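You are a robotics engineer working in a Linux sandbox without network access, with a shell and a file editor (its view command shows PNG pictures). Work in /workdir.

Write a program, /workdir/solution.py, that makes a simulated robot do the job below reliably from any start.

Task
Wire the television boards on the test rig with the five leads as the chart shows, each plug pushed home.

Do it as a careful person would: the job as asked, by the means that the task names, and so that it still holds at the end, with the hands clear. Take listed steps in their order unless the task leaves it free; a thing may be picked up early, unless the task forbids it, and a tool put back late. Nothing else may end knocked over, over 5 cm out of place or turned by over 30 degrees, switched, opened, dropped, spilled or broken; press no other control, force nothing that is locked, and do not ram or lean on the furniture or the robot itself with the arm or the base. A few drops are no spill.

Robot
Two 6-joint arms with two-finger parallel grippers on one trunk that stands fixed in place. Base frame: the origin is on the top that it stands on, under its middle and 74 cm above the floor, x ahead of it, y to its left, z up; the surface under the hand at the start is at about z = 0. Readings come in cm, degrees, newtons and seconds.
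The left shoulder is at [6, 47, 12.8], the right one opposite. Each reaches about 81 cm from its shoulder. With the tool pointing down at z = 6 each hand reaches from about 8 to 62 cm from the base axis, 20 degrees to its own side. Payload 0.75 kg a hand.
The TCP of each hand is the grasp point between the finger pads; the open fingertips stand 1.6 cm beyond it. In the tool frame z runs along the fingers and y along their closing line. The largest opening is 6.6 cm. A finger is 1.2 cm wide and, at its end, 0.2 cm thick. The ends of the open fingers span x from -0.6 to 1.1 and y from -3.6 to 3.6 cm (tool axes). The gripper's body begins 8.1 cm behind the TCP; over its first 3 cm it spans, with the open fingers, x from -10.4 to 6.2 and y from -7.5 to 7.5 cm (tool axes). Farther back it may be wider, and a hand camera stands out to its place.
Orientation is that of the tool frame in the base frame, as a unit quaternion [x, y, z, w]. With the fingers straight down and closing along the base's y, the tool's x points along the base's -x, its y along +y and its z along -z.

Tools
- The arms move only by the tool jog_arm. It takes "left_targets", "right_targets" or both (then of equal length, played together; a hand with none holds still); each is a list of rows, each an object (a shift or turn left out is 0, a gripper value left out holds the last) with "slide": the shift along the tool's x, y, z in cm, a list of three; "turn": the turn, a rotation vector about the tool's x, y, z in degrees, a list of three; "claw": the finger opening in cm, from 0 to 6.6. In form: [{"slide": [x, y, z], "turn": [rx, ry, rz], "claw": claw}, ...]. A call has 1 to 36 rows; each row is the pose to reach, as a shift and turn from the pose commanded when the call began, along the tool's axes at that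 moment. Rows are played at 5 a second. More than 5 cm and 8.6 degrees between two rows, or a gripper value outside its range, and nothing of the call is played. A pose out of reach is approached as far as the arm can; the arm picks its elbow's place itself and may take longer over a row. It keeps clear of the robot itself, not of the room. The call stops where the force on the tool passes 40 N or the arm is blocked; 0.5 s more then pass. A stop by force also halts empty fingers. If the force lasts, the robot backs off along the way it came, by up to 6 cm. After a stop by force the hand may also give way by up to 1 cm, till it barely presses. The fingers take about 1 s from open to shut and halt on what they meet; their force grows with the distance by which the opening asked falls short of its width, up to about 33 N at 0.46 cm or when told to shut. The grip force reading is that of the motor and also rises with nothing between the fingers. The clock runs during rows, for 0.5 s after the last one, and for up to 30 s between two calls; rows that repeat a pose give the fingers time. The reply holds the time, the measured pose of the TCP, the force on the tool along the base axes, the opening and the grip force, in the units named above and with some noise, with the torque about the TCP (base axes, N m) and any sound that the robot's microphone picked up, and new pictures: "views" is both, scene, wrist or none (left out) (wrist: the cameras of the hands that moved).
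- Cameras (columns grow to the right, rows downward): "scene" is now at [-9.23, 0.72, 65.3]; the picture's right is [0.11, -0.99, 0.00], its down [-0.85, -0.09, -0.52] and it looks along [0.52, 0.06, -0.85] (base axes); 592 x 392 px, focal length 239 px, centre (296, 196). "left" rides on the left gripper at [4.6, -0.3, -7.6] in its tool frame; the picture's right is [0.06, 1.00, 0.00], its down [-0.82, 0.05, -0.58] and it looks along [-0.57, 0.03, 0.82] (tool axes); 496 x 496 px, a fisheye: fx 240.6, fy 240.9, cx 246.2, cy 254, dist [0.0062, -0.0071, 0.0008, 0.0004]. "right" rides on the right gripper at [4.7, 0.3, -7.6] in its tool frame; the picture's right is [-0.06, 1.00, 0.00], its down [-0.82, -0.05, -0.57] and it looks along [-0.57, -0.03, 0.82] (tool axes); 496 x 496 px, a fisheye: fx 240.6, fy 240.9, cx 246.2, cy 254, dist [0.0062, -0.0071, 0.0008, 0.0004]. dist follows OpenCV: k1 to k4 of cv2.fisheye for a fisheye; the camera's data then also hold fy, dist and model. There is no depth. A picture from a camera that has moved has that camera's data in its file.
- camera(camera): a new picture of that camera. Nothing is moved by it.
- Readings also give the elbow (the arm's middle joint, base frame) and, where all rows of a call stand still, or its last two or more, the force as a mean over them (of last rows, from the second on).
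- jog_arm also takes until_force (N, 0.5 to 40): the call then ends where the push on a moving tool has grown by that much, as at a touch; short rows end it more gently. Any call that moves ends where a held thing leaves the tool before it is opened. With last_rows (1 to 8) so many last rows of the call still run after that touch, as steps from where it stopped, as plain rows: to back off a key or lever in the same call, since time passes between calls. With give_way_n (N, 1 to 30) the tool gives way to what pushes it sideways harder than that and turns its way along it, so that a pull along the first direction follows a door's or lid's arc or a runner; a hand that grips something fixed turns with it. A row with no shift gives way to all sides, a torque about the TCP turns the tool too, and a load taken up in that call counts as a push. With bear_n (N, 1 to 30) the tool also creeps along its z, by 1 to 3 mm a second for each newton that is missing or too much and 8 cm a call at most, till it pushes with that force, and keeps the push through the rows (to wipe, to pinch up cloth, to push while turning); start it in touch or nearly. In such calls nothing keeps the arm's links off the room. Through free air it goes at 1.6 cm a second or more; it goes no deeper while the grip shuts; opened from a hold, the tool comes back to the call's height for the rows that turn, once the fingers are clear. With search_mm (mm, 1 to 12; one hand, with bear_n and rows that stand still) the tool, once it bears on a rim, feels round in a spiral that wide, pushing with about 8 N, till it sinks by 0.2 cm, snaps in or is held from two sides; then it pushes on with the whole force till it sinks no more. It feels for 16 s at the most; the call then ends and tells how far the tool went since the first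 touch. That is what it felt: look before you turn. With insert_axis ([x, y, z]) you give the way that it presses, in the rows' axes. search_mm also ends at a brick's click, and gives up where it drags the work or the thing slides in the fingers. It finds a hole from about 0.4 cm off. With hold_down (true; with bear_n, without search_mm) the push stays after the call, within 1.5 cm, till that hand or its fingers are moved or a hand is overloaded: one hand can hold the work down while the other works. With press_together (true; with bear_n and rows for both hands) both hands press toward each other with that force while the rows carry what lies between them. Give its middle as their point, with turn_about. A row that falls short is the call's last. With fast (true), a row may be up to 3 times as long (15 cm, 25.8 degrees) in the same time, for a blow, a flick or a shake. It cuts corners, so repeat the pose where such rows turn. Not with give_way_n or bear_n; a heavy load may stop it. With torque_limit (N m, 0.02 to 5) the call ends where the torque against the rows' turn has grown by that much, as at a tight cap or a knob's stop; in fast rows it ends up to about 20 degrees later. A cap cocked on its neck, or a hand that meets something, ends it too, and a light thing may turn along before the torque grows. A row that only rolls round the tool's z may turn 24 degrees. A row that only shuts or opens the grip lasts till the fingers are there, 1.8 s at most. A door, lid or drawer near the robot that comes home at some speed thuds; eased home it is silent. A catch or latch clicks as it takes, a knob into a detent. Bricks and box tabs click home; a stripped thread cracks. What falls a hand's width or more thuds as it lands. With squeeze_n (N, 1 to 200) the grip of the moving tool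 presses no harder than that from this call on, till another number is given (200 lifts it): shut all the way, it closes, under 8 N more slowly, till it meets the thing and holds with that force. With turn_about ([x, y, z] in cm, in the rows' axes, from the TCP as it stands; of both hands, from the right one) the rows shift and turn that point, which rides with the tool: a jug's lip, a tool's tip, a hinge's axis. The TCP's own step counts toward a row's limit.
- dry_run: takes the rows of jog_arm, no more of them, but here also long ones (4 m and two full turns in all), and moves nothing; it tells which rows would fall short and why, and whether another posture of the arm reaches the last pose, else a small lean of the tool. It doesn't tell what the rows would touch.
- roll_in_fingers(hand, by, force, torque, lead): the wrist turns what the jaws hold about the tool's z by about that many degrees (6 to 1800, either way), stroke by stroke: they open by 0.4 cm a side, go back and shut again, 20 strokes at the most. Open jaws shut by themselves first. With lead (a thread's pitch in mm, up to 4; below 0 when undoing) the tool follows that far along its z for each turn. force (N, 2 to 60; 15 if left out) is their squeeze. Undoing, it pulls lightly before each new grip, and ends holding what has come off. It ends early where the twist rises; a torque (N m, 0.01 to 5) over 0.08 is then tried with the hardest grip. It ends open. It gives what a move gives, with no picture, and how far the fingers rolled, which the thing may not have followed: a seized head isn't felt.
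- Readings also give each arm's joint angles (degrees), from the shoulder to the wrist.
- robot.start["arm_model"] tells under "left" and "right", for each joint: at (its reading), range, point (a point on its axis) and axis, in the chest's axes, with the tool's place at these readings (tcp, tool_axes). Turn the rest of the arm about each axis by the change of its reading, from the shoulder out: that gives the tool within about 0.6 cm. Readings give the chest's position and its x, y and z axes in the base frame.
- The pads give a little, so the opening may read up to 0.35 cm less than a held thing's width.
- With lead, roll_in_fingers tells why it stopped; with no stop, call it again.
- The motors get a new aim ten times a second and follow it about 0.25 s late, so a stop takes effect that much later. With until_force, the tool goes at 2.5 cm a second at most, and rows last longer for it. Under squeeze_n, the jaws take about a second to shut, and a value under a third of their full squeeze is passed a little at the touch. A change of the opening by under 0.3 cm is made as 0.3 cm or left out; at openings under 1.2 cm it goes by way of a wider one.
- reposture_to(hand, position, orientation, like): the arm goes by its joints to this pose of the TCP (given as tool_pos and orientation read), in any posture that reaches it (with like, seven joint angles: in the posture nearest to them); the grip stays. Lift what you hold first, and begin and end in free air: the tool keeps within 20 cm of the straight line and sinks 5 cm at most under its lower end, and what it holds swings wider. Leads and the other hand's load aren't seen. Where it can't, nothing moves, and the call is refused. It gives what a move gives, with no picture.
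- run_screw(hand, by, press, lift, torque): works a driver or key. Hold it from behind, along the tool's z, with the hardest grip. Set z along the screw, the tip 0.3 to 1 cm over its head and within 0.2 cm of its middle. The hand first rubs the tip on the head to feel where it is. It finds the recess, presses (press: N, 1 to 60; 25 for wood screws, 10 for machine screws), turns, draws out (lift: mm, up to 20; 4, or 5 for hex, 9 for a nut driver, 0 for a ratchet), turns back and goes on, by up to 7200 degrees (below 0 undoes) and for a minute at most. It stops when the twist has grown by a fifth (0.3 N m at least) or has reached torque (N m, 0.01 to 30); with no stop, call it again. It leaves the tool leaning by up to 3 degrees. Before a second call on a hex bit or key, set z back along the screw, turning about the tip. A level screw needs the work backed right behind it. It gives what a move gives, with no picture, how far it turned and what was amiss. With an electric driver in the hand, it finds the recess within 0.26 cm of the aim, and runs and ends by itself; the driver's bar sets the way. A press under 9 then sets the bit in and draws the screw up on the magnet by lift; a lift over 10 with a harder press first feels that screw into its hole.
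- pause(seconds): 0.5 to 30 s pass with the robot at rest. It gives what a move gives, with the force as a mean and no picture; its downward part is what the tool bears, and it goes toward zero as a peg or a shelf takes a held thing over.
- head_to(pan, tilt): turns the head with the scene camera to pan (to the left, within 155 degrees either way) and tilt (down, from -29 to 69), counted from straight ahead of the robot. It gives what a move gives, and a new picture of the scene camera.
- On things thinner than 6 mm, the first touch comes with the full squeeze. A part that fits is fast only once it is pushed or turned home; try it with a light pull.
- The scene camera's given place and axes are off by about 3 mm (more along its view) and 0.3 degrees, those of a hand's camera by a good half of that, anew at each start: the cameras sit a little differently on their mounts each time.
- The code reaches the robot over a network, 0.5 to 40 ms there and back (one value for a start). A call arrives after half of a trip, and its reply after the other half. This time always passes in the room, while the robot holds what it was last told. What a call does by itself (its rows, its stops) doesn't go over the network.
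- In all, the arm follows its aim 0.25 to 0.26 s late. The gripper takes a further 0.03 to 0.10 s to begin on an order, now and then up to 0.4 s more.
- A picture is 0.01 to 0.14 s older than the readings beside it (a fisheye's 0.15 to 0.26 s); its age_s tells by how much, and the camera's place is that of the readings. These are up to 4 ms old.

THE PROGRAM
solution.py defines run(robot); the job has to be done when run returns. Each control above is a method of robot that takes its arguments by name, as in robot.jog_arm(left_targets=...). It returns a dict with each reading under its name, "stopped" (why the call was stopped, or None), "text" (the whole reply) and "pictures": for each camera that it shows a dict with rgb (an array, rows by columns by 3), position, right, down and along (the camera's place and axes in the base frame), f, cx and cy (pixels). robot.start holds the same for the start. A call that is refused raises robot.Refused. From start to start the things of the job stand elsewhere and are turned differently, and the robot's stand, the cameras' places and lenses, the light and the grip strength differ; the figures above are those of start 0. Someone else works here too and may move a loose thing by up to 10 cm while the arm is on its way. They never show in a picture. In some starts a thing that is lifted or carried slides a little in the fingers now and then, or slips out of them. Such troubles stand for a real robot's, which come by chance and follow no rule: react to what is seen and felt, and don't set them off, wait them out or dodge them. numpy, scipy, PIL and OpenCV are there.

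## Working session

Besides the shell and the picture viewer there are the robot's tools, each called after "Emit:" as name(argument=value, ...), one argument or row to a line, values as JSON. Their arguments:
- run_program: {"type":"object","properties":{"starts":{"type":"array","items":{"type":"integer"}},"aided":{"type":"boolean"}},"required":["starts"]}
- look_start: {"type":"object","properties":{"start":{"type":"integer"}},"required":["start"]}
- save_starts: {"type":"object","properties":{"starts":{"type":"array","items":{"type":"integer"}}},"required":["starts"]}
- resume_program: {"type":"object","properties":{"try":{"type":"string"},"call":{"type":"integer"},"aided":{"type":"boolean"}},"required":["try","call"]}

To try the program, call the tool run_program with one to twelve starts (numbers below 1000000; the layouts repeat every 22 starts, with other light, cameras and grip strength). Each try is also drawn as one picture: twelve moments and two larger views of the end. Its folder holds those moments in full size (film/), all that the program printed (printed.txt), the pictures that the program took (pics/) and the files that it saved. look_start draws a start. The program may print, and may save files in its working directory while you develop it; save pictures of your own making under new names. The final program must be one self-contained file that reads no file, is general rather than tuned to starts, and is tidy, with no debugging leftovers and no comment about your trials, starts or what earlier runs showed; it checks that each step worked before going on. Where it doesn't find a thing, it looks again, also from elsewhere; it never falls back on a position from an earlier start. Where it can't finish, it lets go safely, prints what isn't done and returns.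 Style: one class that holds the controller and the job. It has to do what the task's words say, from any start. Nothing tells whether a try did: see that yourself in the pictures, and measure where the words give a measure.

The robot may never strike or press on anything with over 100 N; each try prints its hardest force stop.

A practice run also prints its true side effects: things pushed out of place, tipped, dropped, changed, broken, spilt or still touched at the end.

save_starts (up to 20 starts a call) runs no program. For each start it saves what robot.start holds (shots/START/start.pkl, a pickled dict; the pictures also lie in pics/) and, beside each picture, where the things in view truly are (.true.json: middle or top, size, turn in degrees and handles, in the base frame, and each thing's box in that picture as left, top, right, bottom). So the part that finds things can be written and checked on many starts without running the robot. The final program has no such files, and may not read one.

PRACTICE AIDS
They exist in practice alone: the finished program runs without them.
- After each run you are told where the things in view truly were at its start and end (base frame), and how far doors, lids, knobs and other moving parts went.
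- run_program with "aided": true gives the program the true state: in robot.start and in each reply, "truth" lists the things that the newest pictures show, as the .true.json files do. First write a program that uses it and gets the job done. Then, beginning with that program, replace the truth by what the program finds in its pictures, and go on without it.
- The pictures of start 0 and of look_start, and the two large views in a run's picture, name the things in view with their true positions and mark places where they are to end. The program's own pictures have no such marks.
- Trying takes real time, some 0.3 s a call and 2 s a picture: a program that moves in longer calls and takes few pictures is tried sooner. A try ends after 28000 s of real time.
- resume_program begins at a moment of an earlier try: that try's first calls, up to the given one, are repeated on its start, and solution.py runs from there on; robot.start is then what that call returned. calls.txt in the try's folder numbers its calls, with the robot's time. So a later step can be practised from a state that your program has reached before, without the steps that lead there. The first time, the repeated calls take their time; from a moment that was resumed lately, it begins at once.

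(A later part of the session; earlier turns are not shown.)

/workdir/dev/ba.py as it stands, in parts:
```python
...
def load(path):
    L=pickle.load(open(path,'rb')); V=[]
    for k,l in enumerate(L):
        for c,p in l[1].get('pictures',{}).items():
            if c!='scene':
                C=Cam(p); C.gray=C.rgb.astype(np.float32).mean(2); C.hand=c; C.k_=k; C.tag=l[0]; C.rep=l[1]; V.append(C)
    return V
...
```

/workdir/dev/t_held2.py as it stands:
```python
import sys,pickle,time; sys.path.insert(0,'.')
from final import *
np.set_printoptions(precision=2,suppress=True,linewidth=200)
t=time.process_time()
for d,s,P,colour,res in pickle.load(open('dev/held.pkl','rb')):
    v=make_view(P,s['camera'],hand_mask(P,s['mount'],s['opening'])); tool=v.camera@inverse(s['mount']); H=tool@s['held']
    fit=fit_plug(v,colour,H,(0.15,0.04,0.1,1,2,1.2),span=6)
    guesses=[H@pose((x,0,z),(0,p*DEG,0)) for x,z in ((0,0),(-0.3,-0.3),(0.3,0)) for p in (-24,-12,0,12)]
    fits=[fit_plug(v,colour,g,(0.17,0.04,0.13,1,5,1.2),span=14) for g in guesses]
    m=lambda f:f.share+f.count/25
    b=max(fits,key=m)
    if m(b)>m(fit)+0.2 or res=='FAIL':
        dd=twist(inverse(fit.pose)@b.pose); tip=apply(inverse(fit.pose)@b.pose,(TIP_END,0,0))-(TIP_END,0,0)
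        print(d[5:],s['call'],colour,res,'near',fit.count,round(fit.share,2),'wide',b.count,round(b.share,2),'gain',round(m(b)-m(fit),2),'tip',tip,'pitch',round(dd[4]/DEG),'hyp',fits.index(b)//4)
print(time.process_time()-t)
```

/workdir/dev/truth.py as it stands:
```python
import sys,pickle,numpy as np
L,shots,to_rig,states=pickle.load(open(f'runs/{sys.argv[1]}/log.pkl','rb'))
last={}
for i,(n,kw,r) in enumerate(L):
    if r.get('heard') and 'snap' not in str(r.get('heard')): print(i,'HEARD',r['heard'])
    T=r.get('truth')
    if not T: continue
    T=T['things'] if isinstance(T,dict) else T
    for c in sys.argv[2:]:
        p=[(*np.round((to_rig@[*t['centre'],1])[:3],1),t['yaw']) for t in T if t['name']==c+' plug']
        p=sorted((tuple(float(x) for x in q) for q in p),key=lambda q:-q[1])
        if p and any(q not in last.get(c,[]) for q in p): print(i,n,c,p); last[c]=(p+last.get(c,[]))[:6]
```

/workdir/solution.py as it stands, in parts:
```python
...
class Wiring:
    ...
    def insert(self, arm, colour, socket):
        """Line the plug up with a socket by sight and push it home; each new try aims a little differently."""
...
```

```bash
cd /workdir && cat > dev/t_block.py <<'E'
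import sys,pickle; sys.path.insert(0,'.')
import solution
from solution import *
for d,c in (('015_start5',269),('015_start10',242),('015_start12',239),('016_start17',343)):
    log=pickle.load(open(f'runs/{d}/log.pkl','rb'))[0]
    print(d)
    for i in range(c-4,c+4):
        n,a,r=log[i]
        if n!='jog_arm': print(i,n); continue
        print(i,len(a['left_targets']),np.array(a['left_targets'][-1]['slide']),np.array(a['left_targets'][-1]['turn']),r['left_tool_pos'],r['left_joint angles'],r.get('left_mean force',r['left_force']),(r['stopped'] or '')[:40])
E
python dev/t_block.py; python dev/truth.py 015_start1 green | awk '$1>=200' | cut -c1-120 | sed -n '1,200p' | awk 'NR%3==0'
```

```text
015_start5
265 4 [-1.42  0.26  0.28] [-0.07 -0.51 -1.16] [29.99, 8.57, 5.08] [64.8, 21.9, 0.0, 96.3, -18.4, 57.7, 75.1] [-8.25, 1.12, -5.12] 
266 4 [-0.85  0.94  0.47] [-0.88 -0.35 -0.6 ] [30.0, 8.56, 5.08] [64.8, 22.0, 0.0, 96.2, -18.4, 57.8, 74.7] [-11.0, -2.94, -4.36] 
267 4 [-0.86  0.25  0.71] [-0.68 -0.29 -0.95] [30.24, 8.44, 5.06] [64.7, 22.2, 0.0, 95.9, -18.8, 57.6, 75.1] [-14.94, 0.54, -2.2] 
268 4 [-1.32  0.76 -0.34] [ 0.01 -0.56 -0.97] [30.28, 8.44, 5.07] [64.6, 22.2, 0.0, 95.9, -18.7, 57.6, 74.1] [-15.7, -5.99, -5.06] 
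269 4 [-0.99  0.5   0.25] [-0.35 -0.47 -1.13] [30.26, 8.55, 5.03] [64.6, 22.1, 0.0, 96.1, -18.6, 57.5, 74.1] [-16.8, -8.32, -7.56] stopped in row 4 (left hand): the arm wa
270 4 [-0. -0. -0.] [ 0. -0. -0.] [30.25, 8.55, 5.04] [64.6, 22.1, 0.0, 96.1, -18.6, 57.6, 74.1] [-1.09, 3.51, -0.58] 
271 6 [ 1.84  0.05 -0.94] [ 0.14 -0.09 -0.79] [28.48, 8.45, 4.87] [66.8, 21.4, 0.0, 97.6, -18.9, 57.7, 77.3] [1.63, -3.97, -1.56] 
272 4 [-0.01 -0.09 -0.18] [ 0.43  0.07 -0.14] [28.42, 8.42, 5.0] [66.9, 21.1, 0.0, 97.7, -18.9, 57.7, 77.5] [1.67, -3.28, -1.77] 
015_start10
238 4 [-0.9   0.5   0.19] [-0.32 -0.37 -0.82] [30.66, 2.98, 5.12] [67.0, 32.0, 0.0, 79.1, -17.6, 66.3, 70.4] [-4.58, 0.97, -1.51] 
239 4 [-1.37  0.62  0.15] [-0.1  -0.57 -1.22] [30.69, 2.94, 5.12] [67.0, 32.1, 0.0, 79.0, -17.6, 66.2, 70.3] [-8.37, 0.1, -2.38] 
240 4 [-1.12  0.96  0.24] [-0.64 -0.49 -1.  ] [30.72, 2.91, 5.12] [67.0, 32.1, 0.0, 79.0, -17.6, 66.1, 70.3] [-10.83, -4.47, -2.19] 
241 4 [-1.1   0.49  0.79] [-0.85 -0.18 -0.82] [30.83, 2.85, 5.13] [66.9, 32.2, 0.0, 78.7, -17.6, 66.2, 70.1] [-15.65, 1.88, -1.41] 
242 4 [-1.33  0.89 -0.05] [-0.26 -0.6  -1.44] [30.92, 2.92, 5.07] [66.8, 32.2, 0.0, 78.9, -17.6, 66.0, 69.9] [-16.03, -5.04, -3.34] stopped in row 4 (left hand): the arm wa
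243 4 [ 0.  0. -0.] [ 0. -0.  0.] [30.92, 2.92, 5.07] [66.8, 32.2, 0.0, 79.0, -17.7, 66.0, 69.9] [0.25, -0.9, 0.75] 
244 6 [ 1.71 -0.11 -1.02] [ 0.45 -0.2  -0.31] [29.17, 2.76, 4.86] [68.8, 31.6, 0.0, 80.5, -17.9, 66.0, 71.9] [1.94, -5.21, -0.96] 
245 4 [-0.21  0.29 -0.02] [-0.08  0.12 -0.57] [29.19, 3.1, 4.99] [68.5, 31.0, 0.0, 81.1, -17.6, 66.0, 71.9] [1.76, -5.17, -0.87] 
015_start12
235 4 [-1.32  0.37 -0.7 ] [ 0.66 -0.89 -1.14] [29.52, 1.9, 5.36] [68.6, 30.8, 0.0, 80.9, -17.7, 62.8, 72.4] [-4.84, 1.1, -4.55] 
236 4 [-1.16  0.72  0.71] [-0.86 -0.41 -0.93] [29.55, 1.93, 5.36] [68.5, 30.8, 0.0, 80.9, -17.7, 62.8, 72.4] [-7.93, 1.13, -5.42] 
237 4 [-0.99  0.78  0.88] [-1.15 -0.16 -0.92] [29.64, 1.92, 5.35] [68.4, 30.9, 0.0, 80.7, -17.7, 62.9, 72.4] [-12.8, 2.78, -0.53] 
238 4 [-1.49  0.94 -0.55] [ 0.27 -0.89 -1.3 ] [29.67, 1.93, 5.36] [68.4, 30.9, 0.0, 80.8, -17.7, 62.9, 72.1] [-13.33, -5.78, -4.24] 
239 4 [-1.22  0.7   0.32] [-0.5  -0.54 -1.08] [29.78, 1.89, 5.36] [68.3, 30.9, 0.0, 80.7, -17.8, 62.7, 71.8] [-14.63, -8.67, -3.71] stopped in row 4 (left hand): the arm wa
240 4 [-0. -0. -0.] [ 0. -0. -0.] [29.77, 1.89, 5.36] [68.3, 30.9, 0.0, 80.7, -17.8, 62.7, 71.8] [0.32, -0.69, -0.96] 
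241 6 [ 1.7  -0.17 -0.99] [ 0.62  0.03 -0.47] [27.9, 1.93, 4.98] [70.3, 30.0, 0.0, 82.9, -17.9, 62.2, 74.5] [1.6, -4.42, -1.45] 
242 4 [-0.52 -0.17 -0.31] [ 0.47 -0.15 -0.4 ] [28.11, 1.98, 5.11] [70.0, 30.0, 0.0, 82.7, -17.7, 62.3, 74.0] [0.37, -1.02, -2.14] 
016_start17
339 4 [-1.38  0.57 -0.97] [ 0.62 -0.89 -1.35] [34.06, -2.9, 5.1] [66.1, 43.3, 0.0, 59.0, -16.7, 70.2, 70.9] [-1.9, -4.34, -4.19] 
340 4 [-1.28  0.79  1.65] [-1.49 -0.23 -1.09] [34.14, -2.85, 5.08] [66.0, 43.4, 0.0, 58.9, -16.7, 70.3, 70.8] [-10.06, 5.1, -1.66] 
341 4 [-2.08  1.14 -0.69] [ 0.29 -1.04 -1.73] [34.17, -2.82, 5.1] [65.9, 43.0, 0.0, 59.6, -16.8, 69.6, 70.6] [-7.8, -9.79, -0.66] 
342 4 [-1.09  0.78  1.6 ] [-1.53 -0.17 -0.98] [34.19, -2.8, 5.1] [65.9, 43.0, 0.0, 59.7, -16.7, 69.5, 70.6] [-16.4, 1.27, -1.56] 
343 4 [-1.5   0.85  0.43] [-0.58 -0.62 -1.28] [34.33, -2.96, 5.07] [65.9, 43.4, 0.0, 59.1, -16.8, 69.6, 70.7] [-17.61, 0.87, -0.9] stopped in row 3 (left hand): the arm wa
344 4 [ 0.  0. -0.] [ 0. -0.  0.] [34.32, -2.96, 5.07] [65.9, 43.4, 0.0, 59.1, -16.8, 69.6, 70.7] [0.88, -1.75, 0.08] 
345 6 [ 1.65 -0.12 -1.22] [ 0.34 -0.03 -0.19] [32.43, -2.87, 4.68] [67.6, 42.2, 0.0, 61.9, -16.9, 69.3, 72.7] [2.83, -6.64, -1.0] 
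346 4 [-0.58 -0.25 -0.46] [ 0.64 -0.34 -0.56] [32.56, -3.06, 5.27] [67.6, 41.9, 0.0, 61.3, -16.9, 69.5, 72.8] [0.19, -0.12, -1.84] 
205 jog_arm green [(-9.6, 2.9, 0.5, -34.0), (-3.2, -26.8, 3.8, -90.0)]
211 jog_arm green [(-9.6, 2.5, 0.5, -35.0), (-1.7, -26.5, 4.0, -89.0)]
215 jog_arm green [(-9.6, 2.4, 0.5, -35.0), (-1.6, -26.6, 4.0, -89.0)]
218 jog_arm green [(-9.6, 2.2, 0.5, -35.0), (-1.1, -26.6, 4.0, -90.0)]
239 jog_arm green [(-4.5, 2.0, 4.6, -90.0), (-1.1, -26.5, 4.0, -98.0)]
244 jog_arm green [(-1.9, 2.0, 3.9, -90.0), (-1.1, -26.5, 4.0, -98.0)]
248 jog_arm green [(-1.6, 2.1, 3.9, -90.0), (-1.1, -26.5, 4.0, -98.0)]
453 jog_arm green [(-1.2, 2.1, 3.9, -90.0), (-3.0, -26.5, 3.9, -89.0)]
459 jog_arm green [(-1.2, 2.1, 3.9, -90.0), (-1.7, -26.5, 3.9, -90.0)]
463 jog_arm green [(-1.2, 2.1, 3.9, -90.0), (-1.5, -26.6, 3.9, -90.0)]
```

```bash
cd /workdir && sed -i "s/fits.index(b)\/\/4/[f is b for f in fits].index(True)\/\/4/" dev/t_held2.py && python dev/t_held2.py; cat > dev/snap.py <<'E'
import sys,re,glob,collections,numpy as np
T=collections.defaultdict(list)
for d in sorted(sum((glob.glob('runs/'+a) for a in sys.argv[1:]),[])):
    for l in open(d+'/printed.txt'):
        if '> insert' in l: cur=l.split('> insert')[1].split()
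        m=re.search(r'move +\[([^\]]*)\] F \[([^\]]*)\] tip \[([^\]]*)\](.*)',l)
        if m and ('snap' in m[4] or 'blocked' in m[4]): T[int(cur[2]),cur[0][0]].append(m[1].split()[0].rstrip('.')+('B' if 'blocked' in m[4] else '')+('s' if 'blocked' in m[4] and 'snap' in m[4] else ''))
for k in sorted(T): print(k,' '.join(T[k]))
E
python dev/snap.py '01[356]_*'
```

```text
013_start14 158 yellow FAIL near 16 0.89 wide 17 1.0 gain 0.15 tip [ 0.1  -0.01 -0.14] pitch 5 hyp 0
013_start14 176 yellow FAIL near 15 0.88 wide 17 1.0 gain 0.2 tip [ 0.09 -0.   -0.1 ] pitch 3 hyp 0
013_start14 195 yellow FAIL near 15 0.88 wide 17 1.0 gain 0.2 tip [ 0.14 -0.01 -0.14] pitch 2 hyp 1
013_start14 330 green - near 15 0.75 wide 23 0.88 gain 0.45 tip [-0.1   0.01  0.55] pitch -23 hyp 0
013_start3 120 yellow - near 13 0.72 wide 23 0.88 gain 0.56 tip [-0.11  0.    0.46] pitch -18 hyp 0
013_start3 146 yellow ok near 16 0.89 wide 19 1.0 gain 0.23 tip [ 0.07 -0.   -0.1 ] pitch 3 hyp 1
013_start3 256 green ok near 17 0.81 wide 21 0.95 gain 0.31 tip [ 0.   -0.    0.01] pitch -1 hyp 0
015_start1 271 black - near 15 0.62 wide 26 0.84 gain 0.65 tip [-0.16 -0.04  0.66] pitch -26 hyp 0
015_start10 87 blue ok near 20 0.87 wide 22 1.0 gain 0.21 tip [ 0.01 -0.   -0.05] pitch 3 hyp 1
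015_start10 233 green FAIL near 22 1.0 wide 22 1.0 gain 0.0 tip [-0.  0.  0.] pitch 0 hyp 0
015_start12 230 green FAIL near 19 1.0 wide 20 1.0 gain 0.04 tip [ 0.02  0.   -0.03] pitch 0 hyp 1
015_start12 344 black ok near 21 0.88 wide 27 0.87 gain 0.24 tip [-0.15  0.    0.67] pitch -29 hyp 1
015_start2 80 blue ok near 21 0.91 wide 32 0.82 gain 0.35 tip [-0.36  0.02  0.93] pitch -35 hyp 1
015_start2 122 yellow FAIL near 14 0.74 wide 23 0.88 gain 0.51 tip [-0.09  0.02  0.4 ] pitch -17 hyp 0
015_start2 134 yellow ok near 15 0.6 wide 18 0.9 gain 0.42 tip [ 0.12 -0.01 -0.34] pitch 7 hyp 1
015_start2 166 yellow ok near 15 0.83 wide 25 0.76 gain 0.32 tip [-0.35  0.02  0.88] pitch -35 hyp 1
015_start3 119 yellow ok near 14 0.78 wide 22 0.85 gain 0.39 tip [-0.09  0.01  0.5 ] pitch -22 hyp 0
015_start3 303 black ok near 20 0.91 wide 32 0.82 gain 0.39 tip [-0.2   0.    0.74] pitch -33 hyp 2
015_start4 149 yellow FAIL near 14 0.78 wide 18 1.0 gain 0.38 tip [ 0.1   0.   -0.05] pitch -5 hyp 2
015_start5 45 blue ok near 20 0.91 wide 29 0.94 gain 0.39 tip [-0.15  0.    0.7 ] pitch -30 hyp 0
015_start5 76 blue ok near 22 0.96 wide 30 0.97 gain 0.33 tip [-0.04  0.01  0.43] pitch -22 hyp 0
015_start5 258 black FAIL near 20 0.87 wide 27 0.87 gain 0.28 tip [-0.2  -0.04  0.74] pitch -30 hyp 2
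015_start6 79 blue ok near 23 0.88 wide 28 1.0 gain 0.32 tip [ 0.04 -0.    0.04] pitch -4 hyp 0
015_start6 118 yellow ok near 16 0.8 wide 24 0.92 gain 0.44 tip [-0.07  0.02  0.53] pitch -24 hyp 2
016_start16 125 blue ok near 17 0.77 wide 22 0.96 gain 0.38 tip [ 0.07 -0.   -0.05] pitch -2 hyp 1
016_start16 335 black ok near 21 0.88 wide 27 0.87 gain 0.24 tip [-0.19 -0.01  0.72] pitch -28 hyp 2
016_start16 369 red FAIL near 20 0.83 wide 28 1.0 gain 0.49 tip [-0.03  0.    0.41] pitch -20 hyp 0
016_start16 383 red FAIL near 20 0.83 wide 26 0.93 gain 0.34 tip [-0.11  0.    0.59] pitch -22 hyp 0
016_start16 395 red FAIL near 20 0.83 wide 27 0.96 gain 0.41 tip [ 0.   -0.    0.27] pitch -13 hyp 0
016_start16 407 red ok near 16 0.67 wide 28 1.0 gain 0.81 tip [-0.08 -0.    0.18] pitch -15 hyp 0
016_start17 236 green ok near 16 0.8 wide 20 1.0 gain 0.36 tip [ 0.01 -0.    0.01] pitch -3 hyp 0
016_start17 333 black FAIL near 19 0.86 wide 29 0.74 gain 0.28 tip [-0.29 -0.01  0.83] pitch -34 hyp 1
016_start18 117 yellow - near 14 0.78 wide 24 0.92 gain 0.55 tip [-0.11  0.02  0.56] pitch -24 hyp 0
016_start18 215 green ok near 17 0.89 wide 20 1.0 gain 0.23 tip [ 0.11 -0.01 -0.08] pitch -1 hyp 2
016_start18 350 red ok near 15 0.83 wide 18 1.0 gain 0.29 tip [ 0.02 -0.   -0.04] pitch 0 hyp 1
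016_start7 323 black ok near 19 0.83 wide 33 0.85 gain 0.58 tip [-0.34 -0.01  0.91] pitch -33 hyp 1
016_start8 49 blue ok near 21 0.88 wide 24 1.0 gain 0.25 tip [ 0.04 -0.   -0.04] pitch -1 hyp 1
016_start8 154 yellow FAIL near 15 0.79 wide 18 0.9 gain 0.23 tip [ 0.01 -0.    0.02] pitch -4 hyp 0
016_start8 316 black ok near 20 0.83 wide 27 0.87 gain 0.32 tip [-0.18 -0.01  0.7 ] pitch -29 hyp 0
016_start9 162 yellow ok near 16 0.89 wide 24 0.92 gain 0.35 tip [-0.2  -0.    0.74] pitch -29 hyp 0
016_start9 433 green ok near 15 0.88 wide 18 1.0 gain 0.24 tip [ 0.02 -0.   -0.05] pitch 3 hyp 0
40.256904676
(0, 'l') 21 25 21 21 21 21 21 17 17 21 17 21 21 21 21 17 17 17
(1, 'l') 21 17 21 21 17 17 25 17 17 21 21 21 17 21 17 25 17 17 17
(2, 'l') 21 25Bs 21 21 21 21 21 21 25 21 25 21 17 21 21 21 17 21 17
(3, 'l') 21 21Bs 17 25 17 17 21 17 25B 21 21 17 21 21 21B 17 21 21 21 17 21
(4, 'l') 21 17 17 21B 21 21B 17 21 17 21 21 21 21 17
(4, 'r') 17 21 17 17 21 21 21 17
(5, 'r') 21 17 21 17 21 21 21 17 21 21 21 21Bs 21 21 21 17 21 25Bs 21 21
(6, 'r') 21 25 21 21 21 17 21 17 21 17 17 17 29Bs 17 21 17 25 25 21 21
(7, 'r') 21 17 17 25 21 21 21 21 21 21 21 21 25 29 21 21 25 25 21 21
(8, 'r') 21 21 21 17 25 21 25 21 21 21 21 21 21 21 21 21 25 17 21 17
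(9, 'r') 21 17 21 17 17 21 17 21 21 17 21 17 17 17 17 21 17 17 17 21 17 17
```

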